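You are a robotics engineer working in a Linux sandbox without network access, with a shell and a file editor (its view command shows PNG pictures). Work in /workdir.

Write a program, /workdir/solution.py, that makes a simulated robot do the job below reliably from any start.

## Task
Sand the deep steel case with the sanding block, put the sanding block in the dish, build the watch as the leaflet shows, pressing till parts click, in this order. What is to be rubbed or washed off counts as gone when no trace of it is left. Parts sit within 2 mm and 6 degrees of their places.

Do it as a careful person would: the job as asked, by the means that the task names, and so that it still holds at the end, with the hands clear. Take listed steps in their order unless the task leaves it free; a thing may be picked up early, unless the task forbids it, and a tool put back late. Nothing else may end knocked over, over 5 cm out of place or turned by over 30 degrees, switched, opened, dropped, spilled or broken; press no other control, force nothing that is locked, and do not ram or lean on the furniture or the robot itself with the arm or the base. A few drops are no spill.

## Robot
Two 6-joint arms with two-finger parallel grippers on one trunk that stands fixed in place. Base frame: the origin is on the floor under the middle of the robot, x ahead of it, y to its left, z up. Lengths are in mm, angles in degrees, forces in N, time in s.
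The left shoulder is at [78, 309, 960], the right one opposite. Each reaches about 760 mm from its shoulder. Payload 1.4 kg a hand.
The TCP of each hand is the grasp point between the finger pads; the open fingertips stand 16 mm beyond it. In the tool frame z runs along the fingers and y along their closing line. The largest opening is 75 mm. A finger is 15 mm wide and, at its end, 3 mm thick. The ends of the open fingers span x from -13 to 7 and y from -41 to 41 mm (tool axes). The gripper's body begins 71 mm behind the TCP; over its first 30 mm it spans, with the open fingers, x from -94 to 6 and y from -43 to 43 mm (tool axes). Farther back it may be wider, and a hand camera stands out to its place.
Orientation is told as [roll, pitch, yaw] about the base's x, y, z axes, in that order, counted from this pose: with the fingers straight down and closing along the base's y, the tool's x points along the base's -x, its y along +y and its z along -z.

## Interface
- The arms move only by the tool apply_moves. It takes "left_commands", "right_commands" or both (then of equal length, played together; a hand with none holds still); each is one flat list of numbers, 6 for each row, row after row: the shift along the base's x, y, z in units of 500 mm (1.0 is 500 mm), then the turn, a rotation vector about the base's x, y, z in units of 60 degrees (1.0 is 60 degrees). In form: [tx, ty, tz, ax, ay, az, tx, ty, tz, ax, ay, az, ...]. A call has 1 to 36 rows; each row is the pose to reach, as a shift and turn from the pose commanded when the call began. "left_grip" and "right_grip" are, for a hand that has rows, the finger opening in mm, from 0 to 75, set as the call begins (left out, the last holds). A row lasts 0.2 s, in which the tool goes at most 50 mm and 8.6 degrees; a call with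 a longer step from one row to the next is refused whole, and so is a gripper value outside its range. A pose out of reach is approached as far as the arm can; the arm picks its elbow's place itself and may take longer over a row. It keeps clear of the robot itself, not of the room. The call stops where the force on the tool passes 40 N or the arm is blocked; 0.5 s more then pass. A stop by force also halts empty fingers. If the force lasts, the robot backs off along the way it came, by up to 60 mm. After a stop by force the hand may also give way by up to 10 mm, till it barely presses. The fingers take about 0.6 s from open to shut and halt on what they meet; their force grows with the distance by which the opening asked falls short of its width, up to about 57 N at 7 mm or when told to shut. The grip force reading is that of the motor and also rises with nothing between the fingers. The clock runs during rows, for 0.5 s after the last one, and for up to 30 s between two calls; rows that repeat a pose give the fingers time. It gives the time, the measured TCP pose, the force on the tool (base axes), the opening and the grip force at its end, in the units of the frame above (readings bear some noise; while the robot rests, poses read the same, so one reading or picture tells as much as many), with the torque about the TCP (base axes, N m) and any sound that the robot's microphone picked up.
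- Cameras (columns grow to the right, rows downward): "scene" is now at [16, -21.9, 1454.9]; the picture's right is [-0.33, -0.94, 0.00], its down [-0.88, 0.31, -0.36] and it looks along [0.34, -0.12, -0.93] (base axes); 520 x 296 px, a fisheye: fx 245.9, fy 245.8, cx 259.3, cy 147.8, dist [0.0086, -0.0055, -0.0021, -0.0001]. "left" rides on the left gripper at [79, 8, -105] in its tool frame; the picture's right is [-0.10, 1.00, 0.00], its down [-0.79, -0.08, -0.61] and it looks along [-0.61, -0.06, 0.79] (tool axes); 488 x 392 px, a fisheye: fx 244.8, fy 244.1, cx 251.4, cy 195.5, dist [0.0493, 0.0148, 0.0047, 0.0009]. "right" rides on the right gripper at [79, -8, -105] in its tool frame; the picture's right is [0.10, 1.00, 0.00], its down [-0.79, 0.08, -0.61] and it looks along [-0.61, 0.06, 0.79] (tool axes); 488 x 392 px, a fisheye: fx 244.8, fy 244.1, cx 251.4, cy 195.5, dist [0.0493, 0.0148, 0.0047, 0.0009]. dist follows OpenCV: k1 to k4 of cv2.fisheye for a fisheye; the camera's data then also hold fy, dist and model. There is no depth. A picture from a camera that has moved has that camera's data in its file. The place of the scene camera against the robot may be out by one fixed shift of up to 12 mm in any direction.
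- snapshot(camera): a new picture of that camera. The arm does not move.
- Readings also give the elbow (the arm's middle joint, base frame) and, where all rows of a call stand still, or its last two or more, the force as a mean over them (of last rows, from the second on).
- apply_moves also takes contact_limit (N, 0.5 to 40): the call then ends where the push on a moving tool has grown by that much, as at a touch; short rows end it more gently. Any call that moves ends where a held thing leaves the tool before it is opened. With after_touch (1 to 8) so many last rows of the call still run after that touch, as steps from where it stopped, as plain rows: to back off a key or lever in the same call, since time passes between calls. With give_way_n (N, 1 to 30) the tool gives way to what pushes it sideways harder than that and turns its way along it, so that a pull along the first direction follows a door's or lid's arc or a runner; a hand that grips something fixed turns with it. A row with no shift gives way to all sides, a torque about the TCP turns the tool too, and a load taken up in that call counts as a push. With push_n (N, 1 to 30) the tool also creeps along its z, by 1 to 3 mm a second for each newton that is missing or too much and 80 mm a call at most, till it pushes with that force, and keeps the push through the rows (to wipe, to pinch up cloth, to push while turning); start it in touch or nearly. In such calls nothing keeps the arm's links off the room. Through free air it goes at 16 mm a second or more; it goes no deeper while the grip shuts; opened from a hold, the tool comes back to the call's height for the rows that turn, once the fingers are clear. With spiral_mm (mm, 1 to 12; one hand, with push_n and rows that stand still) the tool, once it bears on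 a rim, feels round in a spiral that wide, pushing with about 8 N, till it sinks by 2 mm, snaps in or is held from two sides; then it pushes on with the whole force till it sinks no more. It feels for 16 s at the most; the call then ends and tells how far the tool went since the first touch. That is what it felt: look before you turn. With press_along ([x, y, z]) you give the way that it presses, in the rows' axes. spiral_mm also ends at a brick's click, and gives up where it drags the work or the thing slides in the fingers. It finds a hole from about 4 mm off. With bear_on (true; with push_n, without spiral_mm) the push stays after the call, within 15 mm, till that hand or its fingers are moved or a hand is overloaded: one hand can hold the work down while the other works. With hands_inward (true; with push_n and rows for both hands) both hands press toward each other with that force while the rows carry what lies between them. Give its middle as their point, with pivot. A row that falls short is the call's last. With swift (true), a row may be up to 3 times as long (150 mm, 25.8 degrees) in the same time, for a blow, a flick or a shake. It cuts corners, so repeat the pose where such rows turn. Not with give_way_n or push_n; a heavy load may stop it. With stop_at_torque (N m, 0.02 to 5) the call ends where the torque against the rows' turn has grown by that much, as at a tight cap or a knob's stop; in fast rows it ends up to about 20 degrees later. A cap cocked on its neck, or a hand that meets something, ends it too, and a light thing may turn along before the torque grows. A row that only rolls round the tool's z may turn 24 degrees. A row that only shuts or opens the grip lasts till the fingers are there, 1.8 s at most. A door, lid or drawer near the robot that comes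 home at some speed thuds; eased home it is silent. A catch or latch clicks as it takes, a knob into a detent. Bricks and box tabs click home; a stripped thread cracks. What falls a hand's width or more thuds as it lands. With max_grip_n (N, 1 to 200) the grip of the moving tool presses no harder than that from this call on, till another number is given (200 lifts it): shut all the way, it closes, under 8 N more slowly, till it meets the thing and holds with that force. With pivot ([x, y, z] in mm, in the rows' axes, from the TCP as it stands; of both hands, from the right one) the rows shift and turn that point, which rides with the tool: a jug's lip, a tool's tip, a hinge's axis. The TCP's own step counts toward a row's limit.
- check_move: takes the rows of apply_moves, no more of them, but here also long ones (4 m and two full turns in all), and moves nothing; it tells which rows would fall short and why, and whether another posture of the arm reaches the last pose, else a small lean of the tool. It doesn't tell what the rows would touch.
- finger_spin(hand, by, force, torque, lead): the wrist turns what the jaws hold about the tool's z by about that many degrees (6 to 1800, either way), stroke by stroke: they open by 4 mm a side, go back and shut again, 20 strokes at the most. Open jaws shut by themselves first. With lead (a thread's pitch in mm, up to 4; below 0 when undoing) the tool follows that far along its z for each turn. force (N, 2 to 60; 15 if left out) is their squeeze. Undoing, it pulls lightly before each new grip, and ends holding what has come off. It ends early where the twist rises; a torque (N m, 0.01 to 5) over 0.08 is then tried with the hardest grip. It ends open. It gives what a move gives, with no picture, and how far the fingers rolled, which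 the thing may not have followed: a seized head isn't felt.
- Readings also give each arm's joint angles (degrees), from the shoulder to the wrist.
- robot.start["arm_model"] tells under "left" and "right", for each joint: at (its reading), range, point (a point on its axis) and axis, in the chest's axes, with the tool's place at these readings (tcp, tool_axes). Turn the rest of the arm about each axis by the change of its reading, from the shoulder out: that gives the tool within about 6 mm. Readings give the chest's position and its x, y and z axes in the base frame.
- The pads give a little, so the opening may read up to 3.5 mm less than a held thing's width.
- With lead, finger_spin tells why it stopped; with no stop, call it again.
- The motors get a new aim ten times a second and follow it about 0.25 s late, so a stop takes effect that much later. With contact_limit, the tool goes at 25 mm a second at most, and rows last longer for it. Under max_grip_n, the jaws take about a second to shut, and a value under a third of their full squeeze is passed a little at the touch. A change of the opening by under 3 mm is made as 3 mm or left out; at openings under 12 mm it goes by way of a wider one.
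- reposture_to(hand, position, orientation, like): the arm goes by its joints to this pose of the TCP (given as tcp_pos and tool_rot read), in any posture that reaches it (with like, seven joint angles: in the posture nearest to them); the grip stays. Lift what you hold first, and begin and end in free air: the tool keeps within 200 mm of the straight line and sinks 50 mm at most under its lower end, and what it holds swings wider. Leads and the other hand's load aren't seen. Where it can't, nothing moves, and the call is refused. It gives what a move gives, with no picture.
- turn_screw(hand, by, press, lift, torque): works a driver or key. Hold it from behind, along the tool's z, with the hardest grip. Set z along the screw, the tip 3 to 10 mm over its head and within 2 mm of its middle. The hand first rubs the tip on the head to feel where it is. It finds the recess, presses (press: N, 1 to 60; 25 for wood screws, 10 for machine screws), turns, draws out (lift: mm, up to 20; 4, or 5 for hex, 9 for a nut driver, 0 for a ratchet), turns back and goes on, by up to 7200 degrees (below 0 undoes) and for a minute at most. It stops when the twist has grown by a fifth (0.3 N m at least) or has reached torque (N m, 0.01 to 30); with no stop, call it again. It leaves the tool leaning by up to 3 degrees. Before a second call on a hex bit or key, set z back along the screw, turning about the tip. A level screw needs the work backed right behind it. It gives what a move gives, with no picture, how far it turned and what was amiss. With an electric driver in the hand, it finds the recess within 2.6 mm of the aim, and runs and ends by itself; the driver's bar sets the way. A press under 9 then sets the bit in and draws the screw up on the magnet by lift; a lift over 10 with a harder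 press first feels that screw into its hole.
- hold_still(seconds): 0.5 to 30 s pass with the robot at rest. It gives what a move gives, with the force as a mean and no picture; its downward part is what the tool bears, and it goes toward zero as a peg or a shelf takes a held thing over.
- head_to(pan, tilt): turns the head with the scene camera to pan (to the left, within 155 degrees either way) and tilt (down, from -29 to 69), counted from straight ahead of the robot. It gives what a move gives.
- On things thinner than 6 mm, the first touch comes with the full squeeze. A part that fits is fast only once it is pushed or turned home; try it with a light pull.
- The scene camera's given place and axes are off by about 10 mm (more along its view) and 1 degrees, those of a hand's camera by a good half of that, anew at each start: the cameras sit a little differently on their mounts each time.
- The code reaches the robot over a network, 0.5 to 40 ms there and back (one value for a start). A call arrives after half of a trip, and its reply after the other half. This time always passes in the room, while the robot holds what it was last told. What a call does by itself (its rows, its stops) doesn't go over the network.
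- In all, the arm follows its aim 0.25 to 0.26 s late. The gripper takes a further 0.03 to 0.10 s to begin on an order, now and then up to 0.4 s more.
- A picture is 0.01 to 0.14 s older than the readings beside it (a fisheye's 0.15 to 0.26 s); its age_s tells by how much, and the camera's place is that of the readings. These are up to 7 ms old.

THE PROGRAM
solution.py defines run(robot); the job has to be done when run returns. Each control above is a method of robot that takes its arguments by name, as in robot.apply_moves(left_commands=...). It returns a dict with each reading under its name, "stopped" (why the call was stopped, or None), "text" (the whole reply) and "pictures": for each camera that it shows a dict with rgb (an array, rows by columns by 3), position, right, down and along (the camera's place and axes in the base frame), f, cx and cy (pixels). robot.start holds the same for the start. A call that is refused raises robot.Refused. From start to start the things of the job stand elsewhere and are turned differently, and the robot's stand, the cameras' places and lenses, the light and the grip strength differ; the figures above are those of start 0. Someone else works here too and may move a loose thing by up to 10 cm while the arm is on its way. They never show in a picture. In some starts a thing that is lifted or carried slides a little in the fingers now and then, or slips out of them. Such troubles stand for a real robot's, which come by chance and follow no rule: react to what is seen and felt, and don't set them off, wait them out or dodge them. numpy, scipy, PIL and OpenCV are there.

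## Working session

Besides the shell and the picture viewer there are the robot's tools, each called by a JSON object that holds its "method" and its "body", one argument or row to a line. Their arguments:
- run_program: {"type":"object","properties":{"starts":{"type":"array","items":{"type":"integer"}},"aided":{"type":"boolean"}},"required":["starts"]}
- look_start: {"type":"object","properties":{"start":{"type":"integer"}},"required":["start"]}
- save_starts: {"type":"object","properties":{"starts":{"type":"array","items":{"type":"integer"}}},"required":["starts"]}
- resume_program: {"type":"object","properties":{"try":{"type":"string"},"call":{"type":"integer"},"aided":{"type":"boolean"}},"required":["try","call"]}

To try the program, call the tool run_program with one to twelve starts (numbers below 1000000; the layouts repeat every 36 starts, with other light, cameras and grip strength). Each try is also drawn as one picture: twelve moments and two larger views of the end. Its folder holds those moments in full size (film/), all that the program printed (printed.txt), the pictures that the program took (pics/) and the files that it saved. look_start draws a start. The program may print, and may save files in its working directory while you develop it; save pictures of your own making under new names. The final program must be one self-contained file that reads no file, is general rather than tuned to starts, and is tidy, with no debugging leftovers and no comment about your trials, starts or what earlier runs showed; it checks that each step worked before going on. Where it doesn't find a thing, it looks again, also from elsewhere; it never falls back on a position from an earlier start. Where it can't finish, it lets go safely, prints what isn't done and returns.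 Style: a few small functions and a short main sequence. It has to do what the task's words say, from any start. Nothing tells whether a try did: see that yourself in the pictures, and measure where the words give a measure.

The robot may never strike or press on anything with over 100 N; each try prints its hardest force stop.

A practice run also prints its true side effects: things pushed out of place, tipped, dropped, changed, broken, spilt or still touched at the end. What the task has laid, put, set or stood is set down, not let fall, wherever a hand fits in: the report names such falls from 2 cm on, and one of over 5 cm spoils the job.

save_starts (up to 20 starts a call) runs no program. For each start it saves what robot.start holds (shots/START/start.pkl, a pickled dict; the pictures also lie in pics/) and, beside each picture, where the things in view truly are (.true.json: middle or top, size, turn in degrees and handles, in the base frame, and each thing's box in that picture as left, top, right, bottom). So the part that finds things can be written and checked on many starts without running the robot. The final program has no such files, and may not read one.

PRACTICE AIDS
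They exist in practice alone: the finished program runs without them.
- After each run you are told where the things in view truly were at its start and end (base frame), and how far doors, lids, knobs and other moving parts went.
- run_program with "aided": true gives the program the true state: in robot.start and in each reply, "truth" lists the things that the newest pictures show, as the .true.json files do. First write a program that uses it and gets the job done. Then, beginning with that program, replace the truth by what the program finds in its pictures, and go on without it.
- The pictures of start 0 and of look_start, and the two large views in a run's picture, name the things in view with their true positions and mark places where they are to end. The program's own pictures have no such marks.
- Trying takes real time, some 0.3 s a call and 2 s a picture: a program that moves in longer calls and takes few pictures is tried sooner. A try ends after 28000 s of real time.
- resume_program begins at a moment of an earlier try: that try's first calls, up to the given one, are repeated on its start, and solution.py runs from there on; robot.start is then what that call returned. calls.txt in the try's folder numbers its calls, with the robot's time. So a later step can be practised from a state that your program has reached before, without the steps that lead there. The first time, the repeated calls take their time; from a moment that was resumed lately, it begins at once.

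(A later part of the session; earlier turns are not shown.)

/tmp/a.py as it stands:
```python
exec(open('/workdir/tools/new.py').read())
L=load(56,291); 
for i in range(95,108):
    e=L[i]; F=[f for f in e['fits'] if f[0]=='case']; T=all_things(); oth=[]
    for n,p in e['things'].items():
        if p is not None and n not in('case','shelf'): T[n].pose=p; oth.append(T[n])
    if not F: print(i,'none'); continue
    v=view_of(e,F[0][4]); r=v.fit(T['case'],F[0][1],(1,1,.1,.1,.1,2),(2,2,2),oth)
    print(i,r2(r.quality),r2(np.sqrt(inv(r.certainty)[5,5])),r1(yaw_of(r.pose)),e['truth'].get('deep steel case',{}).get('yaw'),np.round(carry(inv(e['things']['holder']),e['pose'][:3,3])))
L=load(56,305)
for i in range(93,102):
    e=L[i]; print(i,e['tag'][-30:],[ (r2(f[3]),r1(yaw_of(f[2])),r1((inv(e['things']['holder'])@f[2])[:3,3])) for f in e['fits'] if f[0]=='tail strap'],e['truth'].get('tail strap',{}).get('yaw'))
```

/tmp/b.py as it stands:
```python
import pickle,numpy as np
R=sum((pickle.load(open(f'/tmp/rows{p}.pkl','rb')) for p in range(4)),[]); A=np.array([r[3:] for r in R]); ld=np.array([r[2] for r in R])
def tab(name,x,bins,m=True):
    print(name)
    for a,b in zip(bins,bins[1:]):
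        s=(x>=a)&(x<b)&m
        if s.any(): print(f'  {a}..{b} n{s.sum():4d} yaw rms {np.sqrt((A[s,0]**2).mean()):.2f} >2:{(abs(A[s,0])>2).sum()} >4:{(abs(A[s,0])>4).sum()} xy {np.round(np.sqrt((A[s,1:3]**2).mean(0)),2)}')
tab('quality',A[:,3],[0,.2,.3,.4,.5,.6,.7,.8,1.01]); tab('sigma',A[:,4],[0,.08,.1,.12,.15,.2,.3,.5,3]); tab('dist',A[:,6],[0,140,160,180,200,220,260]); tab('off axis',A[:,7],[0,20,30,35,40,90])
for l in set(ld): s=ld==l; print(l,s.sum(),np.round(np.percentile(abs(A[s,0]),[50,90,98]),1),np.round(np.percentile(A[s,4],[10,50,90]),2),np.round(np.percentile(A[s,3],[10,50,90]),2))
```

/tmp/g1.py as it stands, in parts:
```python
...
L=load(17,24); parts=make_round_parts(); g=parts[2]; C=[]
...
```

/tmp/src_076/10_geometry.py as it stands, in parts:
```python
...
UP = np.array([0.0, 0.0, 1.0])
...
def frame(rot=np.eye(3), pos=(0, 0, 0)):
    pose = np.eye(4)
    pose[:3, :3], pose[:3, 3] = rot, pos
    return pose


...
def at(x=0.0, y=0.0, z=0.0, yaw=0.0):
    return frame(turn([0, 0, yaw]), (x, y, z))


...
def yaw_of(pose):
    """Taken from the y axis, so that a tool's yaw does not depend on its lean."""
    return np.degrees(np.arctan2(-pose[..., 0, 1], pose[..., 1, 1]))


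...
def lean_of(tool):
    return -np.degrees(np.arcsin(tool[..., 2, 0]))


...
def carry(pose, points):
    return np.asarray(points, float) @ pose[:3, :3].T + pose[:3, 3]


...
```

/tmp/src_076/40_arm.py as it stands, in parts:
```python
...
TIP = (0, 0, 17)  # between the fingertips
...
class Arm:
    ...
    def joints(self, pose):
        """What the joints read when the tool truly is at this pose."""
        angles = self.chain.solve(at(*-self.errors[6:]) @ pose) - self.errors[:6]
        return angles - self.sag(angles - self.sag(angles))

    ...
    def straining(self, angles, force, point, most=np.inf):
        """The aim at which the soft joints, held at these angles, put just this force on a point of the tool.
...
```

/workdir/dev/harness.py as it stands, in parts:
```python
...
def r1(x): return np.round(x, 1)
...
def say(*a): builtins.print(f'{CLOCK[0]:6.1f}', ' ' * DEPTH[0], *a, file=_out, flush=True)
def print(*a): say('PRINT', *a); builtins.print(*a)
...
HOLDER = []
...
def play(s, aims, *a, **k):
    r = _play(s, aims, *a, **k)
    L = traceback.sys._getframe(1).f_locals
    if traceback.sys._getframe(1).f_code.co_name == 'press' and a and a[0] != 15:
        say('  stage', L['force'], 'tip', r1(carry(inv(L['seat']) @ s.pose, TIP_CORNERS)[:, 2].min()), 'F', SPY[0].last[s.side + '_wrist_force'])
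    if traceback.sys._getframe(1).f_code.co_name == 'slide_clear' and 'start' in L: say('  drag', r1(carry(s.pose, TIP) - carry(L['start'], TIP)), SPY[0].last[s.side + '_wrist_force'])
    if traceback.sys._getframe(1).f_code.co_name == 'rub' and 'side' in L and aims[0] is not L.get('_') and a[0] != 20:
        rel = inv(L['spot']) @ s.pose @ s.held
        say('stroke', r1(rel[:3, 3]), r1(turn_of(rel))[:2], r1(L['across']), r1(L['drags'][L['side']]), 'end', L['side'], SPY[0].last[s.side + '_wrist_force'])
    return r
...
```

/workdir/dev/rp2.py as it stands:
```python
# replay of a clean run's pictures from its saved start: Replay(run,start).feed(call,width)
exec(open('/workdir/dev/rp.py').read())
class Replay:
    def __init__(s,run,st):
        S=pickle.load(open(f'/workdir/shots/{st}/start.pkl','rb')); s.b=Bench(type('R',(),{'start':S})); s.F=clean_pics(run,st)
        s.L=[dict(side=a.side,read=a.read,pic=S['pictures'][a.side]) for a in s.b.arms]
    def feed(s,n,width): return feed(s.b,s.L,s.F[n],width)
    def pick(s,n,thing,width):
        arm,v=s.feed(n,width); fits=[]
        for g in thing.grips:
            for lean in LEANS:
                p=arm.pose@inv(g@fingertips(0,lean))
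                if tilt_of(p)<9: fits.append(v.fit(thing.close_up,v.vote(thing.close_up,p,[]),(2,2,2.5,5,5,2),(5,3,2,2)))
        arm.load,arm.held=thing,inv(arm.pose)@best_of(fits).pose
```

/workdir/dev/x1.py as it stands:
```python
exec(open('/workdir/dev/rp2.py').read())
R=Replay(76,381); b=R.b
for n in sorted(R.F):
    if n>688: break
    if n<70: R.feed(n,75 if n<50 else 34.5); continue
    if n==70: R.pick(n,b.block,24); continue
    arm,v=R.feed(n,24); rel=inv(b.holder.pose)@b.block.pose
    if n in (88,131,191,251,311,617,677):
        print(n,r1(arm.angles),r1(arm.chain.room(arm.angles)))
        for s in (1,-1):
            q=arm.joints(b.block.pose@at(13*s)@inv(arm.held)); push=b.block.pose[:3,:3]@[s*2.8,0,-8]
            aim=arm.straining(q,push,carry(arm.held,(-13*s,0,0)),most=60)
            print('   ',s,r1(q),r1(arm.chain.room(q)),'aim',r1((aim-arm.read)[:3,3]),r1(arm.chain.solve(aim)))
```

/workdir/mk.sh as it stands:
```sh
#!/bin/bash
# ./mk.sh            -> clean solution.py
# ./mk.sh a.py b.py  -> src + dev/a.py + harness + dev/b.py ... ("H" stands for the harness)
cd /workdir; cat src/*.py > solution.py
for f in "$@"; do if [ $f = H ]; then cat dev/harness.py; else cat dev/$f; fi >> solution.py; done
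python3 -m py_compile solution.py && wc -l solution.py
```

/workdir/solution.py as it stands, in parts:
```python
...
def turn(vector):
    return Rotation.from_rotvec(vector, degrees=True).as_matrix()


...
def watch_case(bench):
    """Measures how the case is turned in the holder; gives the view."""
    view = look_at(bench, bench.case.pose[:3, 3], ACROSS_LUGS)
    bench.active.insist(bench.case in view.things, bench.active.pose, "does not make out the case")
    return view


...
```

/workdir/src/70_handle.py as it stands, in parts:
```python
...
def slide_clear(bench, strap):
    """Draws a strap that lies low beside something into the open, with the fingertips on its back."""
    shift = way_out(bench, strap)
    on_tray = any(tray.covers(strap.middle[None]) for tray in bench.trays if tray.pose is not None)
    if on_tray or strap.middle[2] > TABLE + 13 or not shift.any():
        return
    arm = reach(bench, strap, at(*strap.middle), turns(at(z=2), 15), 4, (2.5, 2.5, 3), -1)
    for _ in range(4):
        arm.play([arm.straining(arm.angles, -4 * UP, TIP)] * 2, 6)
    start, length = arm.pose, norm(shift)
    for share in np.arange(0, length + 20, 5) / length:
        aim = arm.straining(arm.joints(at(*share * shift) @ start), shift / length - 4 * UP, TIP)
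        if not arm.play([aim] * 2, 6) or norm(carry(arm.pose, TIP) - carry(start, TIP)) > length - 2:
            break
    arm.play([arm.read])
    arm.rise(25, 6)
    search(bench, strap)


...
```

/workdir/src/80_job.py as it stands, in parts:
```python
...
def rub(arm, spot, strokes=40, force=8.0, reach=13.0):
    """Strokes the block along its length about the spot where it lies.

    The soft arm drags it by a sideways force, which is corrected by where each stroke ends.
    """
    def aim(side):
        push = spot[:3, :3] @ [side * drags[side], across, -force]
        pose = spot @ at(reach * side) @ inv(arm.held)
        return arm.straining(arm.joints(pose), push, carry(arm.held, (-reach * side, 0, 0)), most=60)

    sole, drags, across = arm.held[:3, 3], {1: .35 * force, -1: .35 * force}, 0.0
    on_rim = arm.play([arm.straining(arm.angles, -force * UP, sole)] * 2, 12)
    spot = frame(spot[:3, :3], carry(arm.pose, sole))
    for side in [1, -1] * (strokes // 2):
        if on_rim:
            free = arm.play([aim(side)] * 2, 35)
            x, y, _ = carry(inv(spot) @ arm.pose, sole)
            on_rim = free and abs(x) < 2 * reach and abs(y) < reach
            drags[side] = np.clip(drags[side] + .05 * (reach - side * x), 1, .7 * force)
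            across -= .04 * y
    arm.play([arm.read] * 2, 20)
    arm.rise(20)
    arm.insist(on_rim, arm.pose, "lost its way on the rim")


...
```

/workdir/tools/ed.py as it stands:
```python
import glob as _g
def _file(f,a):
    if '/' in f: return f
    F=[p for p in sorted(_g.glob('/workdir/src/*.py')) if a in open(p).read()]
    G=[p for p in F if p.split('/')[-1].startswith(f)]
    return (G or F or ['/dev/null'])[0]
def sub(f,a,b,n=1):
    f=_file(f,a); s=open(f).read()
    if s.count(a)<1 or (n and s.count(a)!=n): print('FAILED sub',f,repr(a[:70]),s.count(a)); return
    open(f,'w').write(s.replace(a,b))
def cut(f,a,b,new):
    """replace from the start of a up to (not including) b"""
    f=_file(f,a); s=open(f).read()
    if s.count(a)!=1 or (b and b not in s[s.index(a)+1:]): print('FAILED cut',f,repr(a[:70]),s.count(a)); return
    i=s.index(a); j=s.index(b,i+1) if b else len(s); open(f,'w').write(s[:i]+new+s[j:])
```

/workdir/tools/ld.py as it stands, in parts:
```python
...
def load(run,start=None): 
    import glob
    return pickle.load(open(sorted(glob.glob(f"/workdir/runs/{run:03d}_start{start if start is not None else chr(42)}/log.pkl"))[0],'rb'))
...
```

```bash
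cd /workdir && python3 - <<'E'
exec(open('tools/ed.py').read())
sub('80','''        push = spot[:3, :3] @ [side * drags[side], across, -force]
        pose = spot @ at(reach * side) @ inv(arm.held)
        return arm.straining(arm.joints(pose), push, carry(arm.held, (-reach * side, 0, 0)), most=60)
''','''        push = spot[:3, :3] @ [side * drags[side], across, -force]
        return arm.straining(ends[side], push, carry(arm.held, (-reach * side, 0, 0)), most=60)
''')
sub('80','''    spot = frame(spot[:3, :3], carry(arm.pose, sole))
''','''    spot = frame(spot[:3, :3], carry(arm.pose, sole))
    ends = {side: arm.joints(spot @ at(reach * side) @ inv(arm.held)) for side in (1, -1)}
    on_rim = on_rim and min(map(arm.chain.room, ends.values())) > 0
''')
sub('80','''"lost its way on the rim"''','''"can't keep the block on the rim"''')
sub('70','''    start, length = arm.pose, norm(shift)
    for share in np.arange(0, length + 20, 5) / length:
        aim = arm.straining(arm.joints(at(*share * shift) @ start), shift / length - 4 * UP, TIP)
        if not arm.play([aim] * 2, 6) or norm(carry(arm.pose, TIP) - carry(start, TIP)) > length - 2:
            break
''','''    start, length = carry(arm.pose, TIP), norm(shift)
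    aim = arm.straining(arm.angles, shift / length - 4 * UP, TIP)
    for share in np.arange(0, length + 20, 5) / length:
        if not arm.play([at(*share * shift) @ aim] * 2, 6) or norm(carry(arm.pose, TIP) - start) > length - 2:
            break
''')
s=open('dev/harness.py').read()
s=s.replace("carry(s.pose, TIP) - carry(L['start'], TIP)","carry(s.pose, TIP) - L['start']")
open('dev/harness.py','w').write(s)
E
grep -n 'joints(' src/*.py
cat > dev/x4.py <<'E'
exec(open('/workdir/dev/rp2.py').read())
R=Replay(76,378); b=R.b
def rel(T): 
    r=inv(b.holder.pose)@T; return f'{r1(r[:3,3])} yaw {r1(yaw_of(r))} up {r1(r[:2,2]*57)}'
for n in sorted(R.F):
    if n<50 or 1810<n<1899:
        arm,v=R.feed(n,75 if n<50 or n in(1813,1818,1846,1876) else 38 if n<1876 else 30)
        if n>50: print(n,b.case in v.things,rel(b.case.pose))
    elif n==1899: R.pick(n,b.tail,20.5)
    elif 1899<n<=1931:
        arm,v=R.feed(n,20.5); print(n,b.holder in v.things,'strap',rel(b.tail.pose),'far',r1(carry(inv(b.holder.pose)@b.tail.pose,(100,0,0))),'tip',r1(carry(inv(arm.held),TIP)),'lean',r1(lean_of(inv(arm.held))),'roll in hand',r1(arm.held[1,2]*57),'yaw',r1(arm.held[1,0]*57))
E
python3 dev/x4.py
```

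```text
src/40_arm.py:141:    def joints(self, pose):
src/40_arm.py:233:        goal = self.joints(at(z=max(CRUISE - self.lowest(pose), 0)) @ pose)
src/40_arm.py:254:        angles = self.joints(pose)
src/40_arm.py:256:        starts = self.joints(np.array([frame(turn([*tilt, 0]) @ pose[:3, :3], pose[:3, 3] + 21 * UP + aside)
src/60_plan.py:29:    costs, angles = np.full(len(flat), np.inf), arm.joints(flat)
src/60_plan.py:35:        room = np.minimum(room[near], 5 + arm.chain.room(arm.joints(at(z=CRUISE - TABLE) @ flat)))
src/80_job.py:46:    ends = {side: arm.joints(spot @ at(reach * side) @ inv(arm.held)) for side in (1, -1)}
1813 True [ 0.5  0.2 21.7] yaw 0.6 up [0. 0.]
1818 False [ 0.5  0.2 21.7] yaw 0.6 up [0. 0.]
1823 True [ 0.7  0.2 21.7] yaw 0.5 up [0. 0.]
1829 True [ 0.7  0.2 21.7] yaw 0.5 up [0. 0.]
1835 True [ 0.8  0.2 21.7] yaw 0.7 up [0. 0.]
1846 True [ 0.7 -0.1 21.7] yaw 2.7 up [0. 0.]
1851 True [ 0.7 -0.  21.7] yaw 3.0 up [0. 0.]
1857 True [ 0.6 -0.1 21.7] yaw 2.8 up [0. 0.]
1863 True [ 0.7  0.1 21.7] yaw 2.9 up [0. 0.]
1876 True [ 0.7 -0.1 21.7] yaw 1.1 up [0. 0.]
1882 False [ 0.7 -0.1 21.7] yaw 1.1 up [0. 0.]
1888 False [ 0.7 -0.1 21.7] yaw 1.1 up [0. 0.]
1894 False [ 0.7 -0.1 21.7] yaw 1.1 up [0. 0.]
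1905 True strap [  4.  -27.   46.5] yaw -89.4 up [-0.7  0. ] far [   5.  -127.    46.5] tip [54.8  0.   1.1] lean 7.4 roll in hand -0.1 yaw 0.0
1911 True strap [  0.5 -28.3  34.6] yaw -88.9 up [-0.2  0.2] far [   2.4 -128.2   35. ] tip [54.7  0.   1. ] lean 7.5 roll in hand -0.1 yaw 0.0
1925 True strap [  4.  -24.8  27.7] yaw -89.2 up [-0.7 -0.1] far [   5.5 -124.8   27.6] tip [54.5  0.   1. ] lean 7.3 roll in hand -0.1 yaw 0.0
1931 True strap [  1.6 -24.3  29.2] yaw -88.9 up [-0.6 -0. ] far [   3.5 -124.3   29.2] tip [54.4  0.   1.1] lean 7.2 roll in hand -0.2 yaw 0.0
```

```bash
cd /workdir
cat > dev/drop.py <<'E'

def clear_dish(bench):
    strap = bench.tail; rolls = np.array([0, 7, -7, 14, -14]); first = int(abs(bench.arms[0].mount[0, 3]) * 1000)
    for k in range(first, first + 12):
        pitch, off = (0, 3)[k % 2], (3.8, -3.8)[k // 2 % 2]
        try:
            if k == first: watch_case(bench)
            d = carry(inv(bench.holder.pose) @ bench.case.pose @ strap.seat, (55, 0, 0))[0]
            places = np.array([strap.seat @ at(yaw=np.degrees((off - d) / 55)) @ frame(turn([0, pitch, 0])) @ frame(turn([roll, 0, 0]), abs(roll) / 6 * UP) for roll in rolls])
            _persist(lay_on_case, bench, strap, places, (.5, 1, 2), abs(rolls) / 2, tries=3)
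        except (Defeat, Trouble) as e:
            say('GAVE UP', e); break
        t = SPY[0].seen.get('tail strap')
        say('TRIAL pitch', pitch, 'off', off, 'released', RELEASE[-1], '->', t and (r1(np.subtract(t['centre'], HOLDER[0])), t['foot_top_z'], t['tilt']))
RELEASE = []
_let_go = let_go
def let_go(arm):
    r = inv(BENCH[0].holder.pose) @ arm.pose @ arm.held
    RELEASE.append(f"{r1(r[:3, 3])} com {r1(carry(r, (55, 0, 0))[[0, 2]])} roll {r1(57 * r[2, 1])} tip {r1(carry(inv(arm.held), TIP))[[0, 2]]}")
    _let_go(arm)
E
./mk.sh drop.py H && echo 'LAST_STEP=2; CLOCK_LIMIT=1300' >> solution.py
```

```text
2010 solution.py
```

```bash
cd /workdir && ls && cat mk.sh && cat dev/drop.py && wc -l src/*.py && ls runs | tail -15
```

```text
__pycache__
dev
ev
lg
mk.sh
pics
rs
runs
shots
solution.py
src
st
start0
tools
v
#!/bin/bash
# ./mk.sh            -> clean solution.py
# ./mk.sh a.py b.py  -> src + dev/a.py + harness + dev/b.py ... ("H" stands for the harness)
cd /workdir; cat src/*.py > solution.py
for f in "$@"; do if [ $f = H ]; then cat dev/harness.py; else cat dev/$f; fi >> solution.py; done
python3 -m py_compile solution.py && wc -l solution.py

def clear_dish(bench):
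    strap = bench.tail; rolls = np.array([0, 7, -7, 14, -14]); first = int(abs(bench.arms[0].mount[0, 3]) * 1000)
    for k in range(first, first + 12):
        pitch, off = (0, 3)[k % 2], (3.8, -3.8)[k // 2 % 2]
        try:
            if k == first: watch_case(bench)
            d = carry(inv(bench.holder.pose) @ bench.case.pose @ strap.seat, (55, 0, 0))[0]
            places = np.array([strap.seat @ at(yaw=np.degrees((off - d) / 55)) @ frame(turn([0, pitch, 0])) @ frame(turn([roll, 0, 0]), abs(roll) / 6 * UP) for roll in rolls])
            _persist(lay_on_case, bench, strap, places, (.5, 1, 2), abs(rolls) / 2, tries=3)
        except (Defeat, Trouble) as e:
            say('GAVE UP', e); break
        t = SPY[0].seen.get('tail strap')
        say('TRIAL pitch', pitch, 'off', off, 'released', RELEASE[-1], '->', t and (r1(np.subtract(t['centre'], HOLDER[0])), t['foot_top_z'], t['tilt']))
RELEASE = []
_let_go = let_go
def let_go(arm):
    r = inv(BENCH[0].holder.pose) @ arm.pose @ arm.held
    RELEASE.append(f"{r1(r[:3, 3])} com {r1(carry(r, (55, 0, 0))[[0, 2]])} roll {r1(57 * r[2, 1])} tip {r1(carry(inv(arm.held), TIP))[[0, 2]]}")
    _let_go(arm)
  107 src/10_geometry.py
  119 src/20_shapes.py
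  110 src/25_things.py
  169 src/30_view.py
  134 src/35_search.py
  276 src/40_arm.py
  195 src/50_bench.py
  130 src/60_plan.py
  295 src/70_handle.py
  262 src/80_job.py
 1797 total
075_start357
075_start365
075_start369
076_start372
076_start373
076_start374
076_start375
076_start376
076_start377
076_start378
076_start379
076_start380
076_start381
076_start382
076_start383
```

```bash
cd /workdir && cat src/80*.py
```

```text
# ------------------------------------------------------------------ the job

IN_DISH = turns(at(z=DISH_FLOOR))
FLOOR_MAP = np.dstack([*np.mgrid[-18:18:.5, -18:18:.5], np.full((72, 72), FLOOR)])
QUARTERS = (45, -45, -135, 135)
CROSSWISE = range(-60, -29, 15), range(30, 61, 15)
# The block is tipped, so that the flat of its sole bears on the rim in one quarter: its edges would catch.
ON_RIM = np.array([turns(at(yaw=angle) @ at(20.3, 0, RIM) @ frame(turn([0, 5, 0])) @ at(-4)) for angle in QUARTERS])


def watch_case(bench):
    """Measures how the case is turned in the holder; gives the view."""
    view = look_at(bench, bench.case.pose[:3, 3], ACROSS_LUGS)
    bench.active.insist(bench.case in view.things, bench.active.pose, "does not make out the case")
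    return view


def rust_left(bench):
    """By how many per cent the brownest patch of the case's floor is browner than the floor at large."""
    view = look_at(bench, bench.case.pose[:3, 3], INTO_CASE)
    pixels, eye = view.project(carry(bench.case.pose, FLOOR_MAP)), carry(inv(bench.case.pose), view.pose[:3, 3])
    at_rim = FLOOR_MAP + eye * (RIM - FLOOR) / eye[2]
    shown = view.shows(pixels) & (norm(np.array([FLOOR_MAP, at_rim])[..., :2], axis=3).max(0) < 15)
    bench.active.insist(shown.sum() > 1000, bench.active.pose, "does not see into the case")
    if view.sample(pixels, view.materials["yellow"])[shown].mean() > .7:
        raise Defeat("the case has left its holder")
    brown = np.log(view.sample(pixels).clip(1)) @ (100, 0, -100)
    patches = gaussian_filter(brown * shown, 5)[shown] / gaussian_filter(1.0 * shown, 5)[shown]
    return patches.max() - np.median(patches)


def rub(arm, spot, strokes=40, force=8.0, reach=13.0):
    """Strokes the block along its length about the spot where it lies.

    The soft arm drags it by a sideways force, which is corrected by where each stroke ends.
    """
    def aim(side):
        push = spot[:3, :3] @ [side * drags[side], across, -force]
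        return arm.straining(ends[side], push, carry(arm.held, (-reach * side, 0, 0)), most=60)

    sole, drags, across = arm.held[:3, 3], {1: .35 * force, -1: .35 * force}, 0.0
    on_rim = arm.play([arm.straining(arm.angles, -force * UP, sole)] * 2, 12)
    spot = frame(spot[:3, :3], carry(arm.pose, sole))
    ends = {side: arm.joints(spot @ at(reach * side) @ inv(arm.held)) for side in (1, -1)}
    on_rim = on_rim and min(map(arm.chain.room, ends.values())) > 0
    for side in [1, -1] * (strokes // 2):
        if on_rim:
            free = arm.play([aim(side)] * 2, 35)
            x, y, _ = carry(inv(spot) @ arm.pose, sole)
            on_rim = free and abs(x) < 2 * reach and abs(y) < reach
            drags[side] = np.clip(drags[side] + .05 * (reach - side * x), 1, .7 * force)
            across -= .04 * y
    arm.play([arm.read] * 2, 20)
    arm.rise(20)
    arm.insist(on_rim, arm.pose, "can't keep the block on the rim")


def sand_quarter(bench, quarter):
    """Sands one quarter of the case with a hold that leaves the arm some reach to spare."""
    arm = bench.holding(bench.block)
    if arm and (carry(inv(arm.held), TIP)[2] < 4 or lean_of(inv(arm.held)) > MOST_LEAN):
        lay_down(bench, bench.block)  # it has slid or turned so far in the fingers that it is to be taken anew
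    farther = at(x=10) @ ON_RIM
    radial = (ON_RIM[quarter, :, :2, 0] @ polar(1, QUARTERS[quarter])) ** 2
    later = [*bench.case.pose @ farther, bench.dish.pose @ IN_DISH]
    arm, place = fetch(bench, bench.block, bench.case, farther[quarter], radial, later)
    place = at(x=-10) @ place @ at(-carry(inv(arm.held), TIP)[0])
    land(bench, arm, bench.case, place, (2.5, 2.5, 4), 1.5)
    rub(arm, bench.case.pose @ place)


def sand(bench):
    """Sands for one more round than it takes till no rust shows, for its last traces are too faint for the camera."""
    clean = 0
    for _ in range(5):
        for quarter in np.repeat(range(len(QUARTERS)), 2):
            persist(sand_quarter, bench, quarter)
        left = persist(rust_left, bench)
        clean += left < 6.5
        if clean == 2:
            return
    if left > 13:
        raise Defeat("the rust does not come off")


def clear_dish(bench):
    """Lays a strap that is in the way on the bare table."""
    if bench.dish.pose is None:
        search(bench, bench.dish)
    for strap in [strap for strap in bench.straps if strap.pose is not None]:
        points = carry(inv(bench.dish.pose) @ strap.pose, strap.edges[:, :3])
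        if bench.holding(strap) or (norm(points[:, :2], axis=1) < 36).any():
            lay_down(bench, strap)


def block_in_dish(bench):
    view = look_at(bench, bench.dish.middle)
    return bench.detect([view], bench.block) and apart(bench.block.pose, bench.dish.pose) < 20


def put_block_away(bench):
    if bench.dish.pose is None:
        search(bench, bench.dish)
    if bench.holding(bench.block) or not block_in_dish(bench):
        arm, place = fetch(bench, bench.block, bench.dish, IN_DISH)
        land(bench, arm, bench.dish, place, 3.5, 4)
        let_go(arm)
        if not block_in_dish(bench):
            raise Trouble("the block is not in the dish")


def lay_on_case(bench, part, places, within, extra=0.0):
    """Lets a part go just over one of these places on the case."""
    arm, place = fetch(bench, part, bench.case, at(z=part.drop) @ places, extra)
    land(bench, arm, bench.case, place, within)
    let_go(arm)
    part.pose, part.pressed = bench.case.pose @ at(z=-part.drop) @ place, False
    bench.look(arm)


def seen_seated(bench, part):
    return any(part in look_at(bench, part.middle, [eye]).things and bench.seated(part, part.pose) for eye in CLOSE_UP)


def drop_in(bench, part, places):
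    """The ring and the dial lie loose on the floor of the case."""
    if not bench.at_seat(part):
        lay_on_case(bench, part, places, (.9, .9, 2.5))
    for yaws in (*CROSSWISE, None):
        if seen_seated(bench, part):
            return
        if yaws and bench.at_seat(part):
            sweep(bench, part, yaws)
    search(bench, part, anew=True)
    raise Trouble(f"the {part.name} is not in its seat")


def fit_ring(bench):
    drop_in(bench, bench.ring, turns(bench.ring.seat))
    bench.fitted(bench.ring)


def fit_dial(bench):
    """Twelve o'clock goes toward the lugs, however the case is turned."""
    dial = bench.dial
    if not bench.holding(dial):
        watch_case(bench)
    drop_in(bench, dial, dial.seat[None])
    for allowed in (3.5, 4, 4.5, 5, 5.5, 5.5, 6):
        watch_case(bench)
        askew = yaw_of(inv(bench.case.pose) @ dial.pose)
        if abs(askew) < allowed:
            return bench.fitted(dial)
        spin_dial(bench, -askew)
    raise Trouble("the dial is askew")


def click_in(bench, part, pads, opening):
    """Presses a part that lies at its seat till it clicks; tells whether it did, else notes where it lies."""
    if not bench.clicks and bench.at_seat(part):
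        press(bench, part, pads, opening)
    if not bench.clicks:
        bench.detect([look_at(bench, bench.case.middle)], part)
        return False
    bench.fitted(part)
    return True


def fit_cover(bench, part, height, opening):
    """The glass and the bezel are not gripped again on the case, which would lift it, but nudged to its middle."""
    if not bench.at_seat(part):
        lay_on_case(bench, part, turns(part.seat), (.8, .8, 1.6))
    if not click_in(bench, part, turns(at(z=height), 15), opening):
        for yaws in CROSSWISE:
            if bench.at_seat(part):
                pinch(bench, part, yaws)
        raise Trouble(f"the {part.name} did not click")


def straighten(bench):
    """Turns the case by its bezel till its lugs point along the holder's bar."""
    for _ in range(4):
        watch_case(bench)
        askew = yaw_of(inv(bench.holder.pose) @ bench.case.pose)
        if abs(askew) < 2.5:
            return
        with suppress(Trouble):  # a little askew is better than not fitted
            pinch(bench, bench.bezel, range(0, 360, 15), -askew)


def line_up(bench, strap):
    """A strap keeps the direction that it has when it clicks."""
    for _ in range(3):
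        if not bench.detect([look_at(bench, strap.middle, CLOSE_UP + ACROSS_LUGS)], strap, anywhere=False):
            search(bench, strap)
        if not bench.at_seat(strap) or abs(yaw_of(inv(bench.case.pose @ strap.seat) @ strap.pose)) < 1.8:
            return
        with suppress(Trouble):
            align(bench, strap)


def strap_pads(rise):
    """One fingertip goes on the strap; the other, higher by rise, goes on the glass and keeps the case from tipping."""
    slope = frame(turn([0, np.degrees(np.arcsin(rise / 40.6)), 0]))
    return [at(9, 0, 5.3, swing) @ slope @ at(-20.3, yaw=yaw) for swing in range(-12, 13, 6) for yaw in (90, -90)]


def fit_strap(bench, strap):
    rolls = np.array([0, 7, -7, 14, -14])  # a far strap is reached with a leaning hand
    places = np.array([strap.seat @ frame(turn([roll, 0, 0]), abs(roll) / 6 * UP) for roll in rolls])
    if not bench.clicks and (strap.pressed or not bench.at_seat(strap)):
        if not bench.holding(strap):
            straighten(bench)
        lay_on_case(bench, strap, places, (.5, 1, 2), abs(rolls) / 2)
    for rise in (11, 12.5):
        if not bench.clicks and bench.at_seat(strap):
            straighten(bench)
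            line_up(bench, strap)
        if click_in(bench, strap, strap_pads(rise), 38):
            return
    raise Trouble(f"the {strap.name} did not click")


def finish(bench, arm):
    """Sets down what the hand still holds, if need be right where it is, and takes the hand away."""
    try:
        if arm.load:
            persist(lay_down, bench, arm.load, tries=3)
    except Defeat:
        if arm.load:
            arm.play([at(z=TABLE - arm.lowest(arm.pose)) @ arm.aim], 5, contact_limit=10)
            let_go(arm)
    arm.park()


def run(robot):
    bench = Bench(robot)
    steps = [("finding the things", survey),
             ("clearing the dish", clear_dish),
             ("sanding the case", sand),
             ("putting the block in the dish", put_block_away),
             ("fitting the ring", fit_ring),
             ("fitting the dial", fit_dial),
             ("fitting the glass", fit_cover, bench.glass, 5, 8),
             ("fitting the bezel", fit_cover, bench.bezel, 6.8, 39),
             ("fitting the buckle strap", fit_strap, bench.buckle),
             ("fitting the tail strap", fit_strap, bench.tail),
             ("making sure that the block is still in the dish", put_block_away),
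             ("squaring the watch in its holder", straighten)]
    for number, (_, step, *arguments) in enumerate(steps):
        try:
            persist(step, bench, *arguments)
        except Defeat as failure:
            print(f"{failure}; not done: {', '.join(name for name, *_ in steps[number:])}")
            break
    for arm in bench.arms:
        try:
            persist(finish, bench, arm, tries=3)
        except Defeat as failure:
            print(f"{failure}; not done: taking the {arm.side} hand away")
```

```bash
cd /workdir && tail -5 solution.py && sed -n 1,120p dev/harness.py && grep -n "drop" src/25_things.py && for s in 372 373 374 375 376 377 378 379 380 381 382 383; do echo -n "$s: "; grep -i -m1 "holder" runs/076_start$s/*.txt | cut -c1-200; done
```

```text
    finally:
        say('END cpu', time.process_time() - t)
        say('MAXRSS MB', resource.getrusage(resource.RUSAGE_SELF).ru_maxrss // 1024)
        pickle.dump(LOG, open('log.pkl', 'wb')); pickle.dump(STATES, open('states.pkl', 'wb'))
LAST_STEP=2; CLOCK_LIMIT=1300

# ================================================================== DEV HARNESS
import resource, pickle, builtins, functools, time, traceback
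np.set_printoptions(linewidth=220, suppress=True, formatter={'float': lambda x: f'{x:g}'})
_out = open('log.txt', 'w'); LOG = []; TRUTH = {}; CLOCK = [0]; DEPTH = [0]; BENCH = []; SPY = []; QUIET = [True]; CALLS = [0]
def r1(x): return np.round(x, 1)
def r2(x): return np.round(x, 2)
def say(*a): builtins.print(f'{CLOCK[0]:6.1f}', ' ' * DEPTH[0], *a, file=_out, flush=True)
def print(*a): say('PRINT', *a); builtins.print(*a)
def P(T):
    h = BENCH[0].holder.pose if BENCH else None; p = T[:3, 3] - (0 if T[2, 3] < 300 else (0, 0, TABLE) if h is None else h[:3, 3])
    return f'({p[0]:.1f} {p[1]:.1f} {p[2]:.1f} y{yaw_of(T):.1f} t{min(tilt_of(T),180-tilt_of(T)):.1f})'
def show(x):
    if isinstance(x, Thing): return x.name
    if isinstance(x, Arm): return x.side
    if isinstance(x, View): return f'#{getattr(x,"index","?")}'
    if isinstance(x, np.ndarray): return P(x) if x.shape == (4, 4) else str(r2(x)) if x.size < 8 else '.'
    if isinstance(x, (list, tuple)): return '[' + ' '.join(map(show, x)) + ']' if len(x) < 5 else '.'
    if isinstance(x, (float, np.floating)): return f'{x:.2f}'
    return str(x) if isinstance(x, (int, str, bool, np.bool_, type(None))) else '.'
def traced(f, name, quiet=False):
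    @functools.wraps(f)
    def g(*a, **k):
        if not quiet: say('>', name, *[show(x) for x in a if show(x) != '.'], f'@{CALLS[0]}')
        DEPTH[0] += 1
        try: r = f(*a, **k)
        except Exception as e: DEPTH[0] -= 1; say('!', name, repr(e)); raise
        DEPTH[0] -= 1
        if quiet: say('=', name, *[show(x) for x in a if show(x) != '.'], '->', show(r))
        elif r is not None: say('<', name, show(r))
        return r
    return g
NAMES = {'holder': 'deep steel case', 'case': 'deep steel case', 'parts board': 'watch parts board', 'dial': 'dial movement', 'glass': 'domed watch glass', 'bezel': 'fluted bezel'}
MID = {'glass': 2.6, 'movement ring': 2.25, 'dial': 3.6, 'bezel': 3.5, 'sanding block': 11, 'dish': 7.2, 'parts board': 9.5, 'strap rest': 8.5}
def true_text(name, pose=None):
    t = SPY[0].seen.get(NAMES.get(name, name))
    if not t or 'centre' not in t: return ''
    if pose is None or not HOLDER or BENCH[0].holder.pose is None: return f"T[{t['centre'][0]:.0f} {t['centre'][1]:.0f} {t['foot_top_z'][0]-740:.0f}..{t['foot_top_z'][1]-740:.0f} yaw {t.get('yaw')} tilt {t.get('tilt')}]"
    mid = carry(pose, {'tail strap': (56.7, 0, 1.8), 'buckle strap': (42.7, 0, 2), 'case': (2.2, 0, 5.9)}.get(name, (0, 0, MID.get(name, 0))))
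    rel = np.array(t['centre']) - HOLDER[0]; err = mid - BENCH[0].holder.pose[:3, 3] - rel
    dy = wrap(yaw_of(pose) - t.get('yaw', 0) - {'dial': 90, 'case': 90, 'buckle strap': 180}.get(name, 0))
    if name not in ('dial', 'tail strap', 'buckle strap'): dy = (dy + 90) % 180 - 90
    ytxt = '' if name in ('glass', 'bezel', 'movement ring') else f' {dy:.1f}d'
    return f"T[{rel[0]:.0f} {rel[1]:.0f} {t['foot_top_z'][0]-740:.0f}..{t['foot_top_z'][1]-740:.0f} y{t.get('yaw'):.0f} t{t.get('tilt'):.0f}] E[{err[0]:.1f} {err[1]:.1f} {err[2]:.1f}{ytxt}]"
HOLDER = []
class Spy:
    def __init__(s, robot): s.robot = robot; s.start = robot.start; s.Refused = robot.Refused; s.truth(robot.start); SPY.append(s)
    def truth(s, d):
        s.seen = {t['name']: t for t in d.get('truth') or [] if 'centre' in t or 'top' in t}; TRUTH.update(s.seen)
        c = s.seen.get('deep steel case')
        if c and not HOLDER: HOLDER.append(np.array([round((c['centre'][0] - 22) / 50) * 50 + 19.8, round(c['centre'][1] / 50) * 50, 740]))
    def snapshot(s, **k):
        d = s.robot.snapshot(**k); s.truth(d); CALLS[0] += 1; return d
    def reposture_to(s, **k):
        CALLS[0] += 1; t = CLOCK[0]
        try: d = s.robot.reposture_to(**k)
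        except s.Refused as e: say('   TEXT regain refused', e); raise
        CLOCK[0] = d['clock']; m = np.subtract(d[k['hand'] + '_tcp_pos'], k['position'])
        if norm(m) > 2.5 or d['clock'] - t > 1.5: say('   regain', r1(m), r1(d['clock'] - t))
        return d
    def hold_still(s, **k):
        d = s.robot.hold_still(**k); CLOCK[0] = d['clock']; CALLS[0] += 1
        if 'heard' in d['text']: say('   TEXT', [l for l in d['text'].split('\n') if 'heard' in l])
        return d
    def apply_moves(s, **k):
        if CLOCK[0] > CLOCK_LIMIT: raise RuntimeError('clock limit')
        d = s.robot.apply_moves(**k); CLOCK[0] = d['clock']; s.last = d; CALLS[0] += 1
        extra = [l for l in d['text'].split('\n') if not l.startswith(('left_', 'right_', 'chest', 'head', 'clock', 'left joints', 'right joints', 'stops so far')) and 'joints allow' not in l]
        side = 'left' if 'left_commands' in k else 'right'
        if extra: say('   TEXT', extra, d[side + '_wrist_force'], 'width', d[side + '_grip_width'])
        return d
_look = Arm.look
def look(s, *a, **k):
    v = _look(s, *a, **k); v.index = len(LOG); st = [f.name for f in traceback.extract_stack()]
    v.entry = dict(pic=v.picture, side=s.side, read=s.read, errors=s.errors, angles=s.angles, mount=s.mount, width=s.width, balance=s.balance, aim=s.aim,
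        truth=dict(s.robot.seen), clock=CLOCK[0], tag='/'.join(n for n in st[-14:] if n in TAGS), load=s.load and s.load.name, held=s.held, fits=[], pose=v.pose,
        things={t.name: t.pose for t in BENCH[0].things})
    LOG.append(v.entry); return v
Arm.look = look
_fit = View.fit
def fit(s, thing, guess, *a, **k):
    r = _fit(s, thing, guess, *a, **k); q, pose, _ = r
    if hasattr(s, 'entry'):
        s.entry['fits'].append((thing.name, guess, pose, q, s.pose)); d = inv(guess) @ pose; s.last_fit = (q, d)
    return r
View.fit = fit
_init = Bench.__init__
def init(s, robot): BENCH.append(s); _init(s, robot)
Bench.__init__ = init
def dtext(d): return f'{r1(d[:3,3])}{r1(turn_of(d))}'
_blook = Bench.look
def blook(s, arm):
    e0 = arm.pose; h0 = arm.held; v = _blook(s, arm); F = v.entry['fits']; h = [f for f in F if f[0] == 'holder']
    v.entry.update(pose=v.pose, balance=v.balance)
    if arm.load: F = [f for f in F if f[0] == arm.load.name]
    txt = f'look #{v.index} {arm.side} {P(arm.pose @ at(z=16))} holder {max([f[3] for f in h], default=0):.2f} shift {r1(arm.pose[:3,3]-e0[:3,3])}'
    if arm.load: txt += f' | load q {F[-1][3]:.2f} d {dtext(inv(h0) @ arm.held)} at {P(arm.load.pose)} {true_text(arm.load.name, arm.load.pose)}'
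    say(txt); return v
Bench.look = blook
_bfit = Bench.fit; SCORES = []
def bfit(s, view, thing, guess, *a):
    r = _bfit(s, view, thing, guess, *a); r[1] is None or SCORES.append((r[0], view.last_fit[0] if hasattr(view, 'last_fit') else 0, r[1], view.index)); return r
Bench.fit = bfit
_detect = Bench.detect
def detect(s, views, thing, anywhere=True):
    del SCORES[:]; old = thing.pose; r = _detect(s, views, thing, anywhere); S = sorted(SCORES, key=lambda f: -f[0])
    if S and not anywhere and not any(n in [f.name for f in traceback.extract_stack()] for n in ('take', 'land', 'lay_on_case')) : pass
    elif S and not anywhere and norm(thing.middle - BENCH[0].active.pose[:3, 3]) > 60: pass
    elif S:
        nxt = [f[0] for f in S if apart(f[2], S[0][2]) > 10][:1]
        say(f'  detect {thing.name} {"any" if anywhere else ""} {"ok" if r else "NO"} #{S[0][3]} {S[0][0]:.2f} q {S[0][1]:.2f} next {r2(nxt)} {P(S[0][2])}', true_text(thing.name, S[0][2]))
    else: say(f'  detect {thing.name} nothing')
    return r
Bench.detect = detect
_wc = watch_case
def watch_case(b, *a):
    v = _wc(b, *a); say('  case', P(b.case.pose), true_text('case', b.case.pose)); return v
_arrive = Arm.arrive
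def arrive(s, pose, *a):
    _arrive(s, pose, *a); say('  arrive', r1((s.pose @ at(z=16))[:3, 3] - (pose @ at(z=16))[:3, 3]), 'F', SPY[0].last[s.side + '_wrist_force'])
70:    def part(name, solids, marks, height, width, grip, seat, drop, **options):
71:        return Part(name, solids, marks, height=height, levels=(0, 17), span=(7, 7, 0), width=width, drop=drop,
101:                    seat=at(0, 24.4 * side, 0, 90 * side), drop=7, aside=7)
372: 373: 374: 375: 376: 377: 378: runs/076_start378/printed.txt:12 tries have failed; not done: fitting the tail strap, making sure that the block is still in the dish, squaring the watch in its holder
379: 380: 381: runs/076_start381/printed.txt:the case has left its holder; not done: sanding the case, putting the block in the dish, fitting the ring, fitting the dial, fitting the glass, fitting the bezel, fitting
382: 383: 
```

```bash
cd /workdir && python3 - <<'E'
import json,glob
for s in range(36):
    fs=glob.glob(f'shots/{s}/pics/*scene*.true.json')
    if not fs: print(s,'none'); continue
    d=json.load(open(fs[0])); 
    L=d if isinstance(d,list) else d.get('things',d)
    for t in L:
        if 'case' in t['name']: print(s, t.get('centre'), end=' | ')
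E
```

```text
0 [572.0, -100.0, 768.0] | 1 [422.0, -100.0, 768.0] | 2 [522.0, 0.0, 768.0] | 3 [572.0, 50.0, 768.0] | 4 [522.0, -100.0, 768.0] | 5 [422.0, -50.0, 768.0] | 6 [422.0, 100.0, 768.0] | 7 [522.0, -100.0, 768.0] | 8 [472.0, -50.0, 768.0] | 9 [472.0, 50.0, 768.0] | 10 [472.0, -50.0, 768.0] | 11 [522.0, -50.0, 768.0] | 12 [472.0, 0.0, 768.0] | 13 [472.0, -50.0, 768.0] | 14 [472.0, 0.0, 768.0] | 15 [472.0, 50.0, 768.0] | 16 [472.0, -50.0, 768.0] | 17 [572.0, 0.0, 768.0] | 18 [472.0, -50.0, 768.0] | 19 [572.0, -50.0, 768.0] | 20 [472.0, 50.0, 768.0] | 21 [472.0, 0.0, 768.0] | 22 [572.0, 50.0, 768.0] | 23 [472.0, 0.0, 768.0] | 24 [472.0, 100.0, 768.0] | 25 [522.0, 0.0, 768.0] | 26 [472.0, 50.0, 768.0] | 27 [572.0, 50.0, 768.0] | 28 [522.0, -50.0, 768.0] | 29 [472.0, 50.0, 768.0] | 30 [522.0, -50.0, 768.0] | 31 [422.0, 100.0, 768.0] | 32 [422.0, -100.0, 768.0] | 33 [422.0, 50.0, 768.0] | 34 [472.0, -50.0, 768.0] | 35 [522.0, 100.0, 768.0] | 
```

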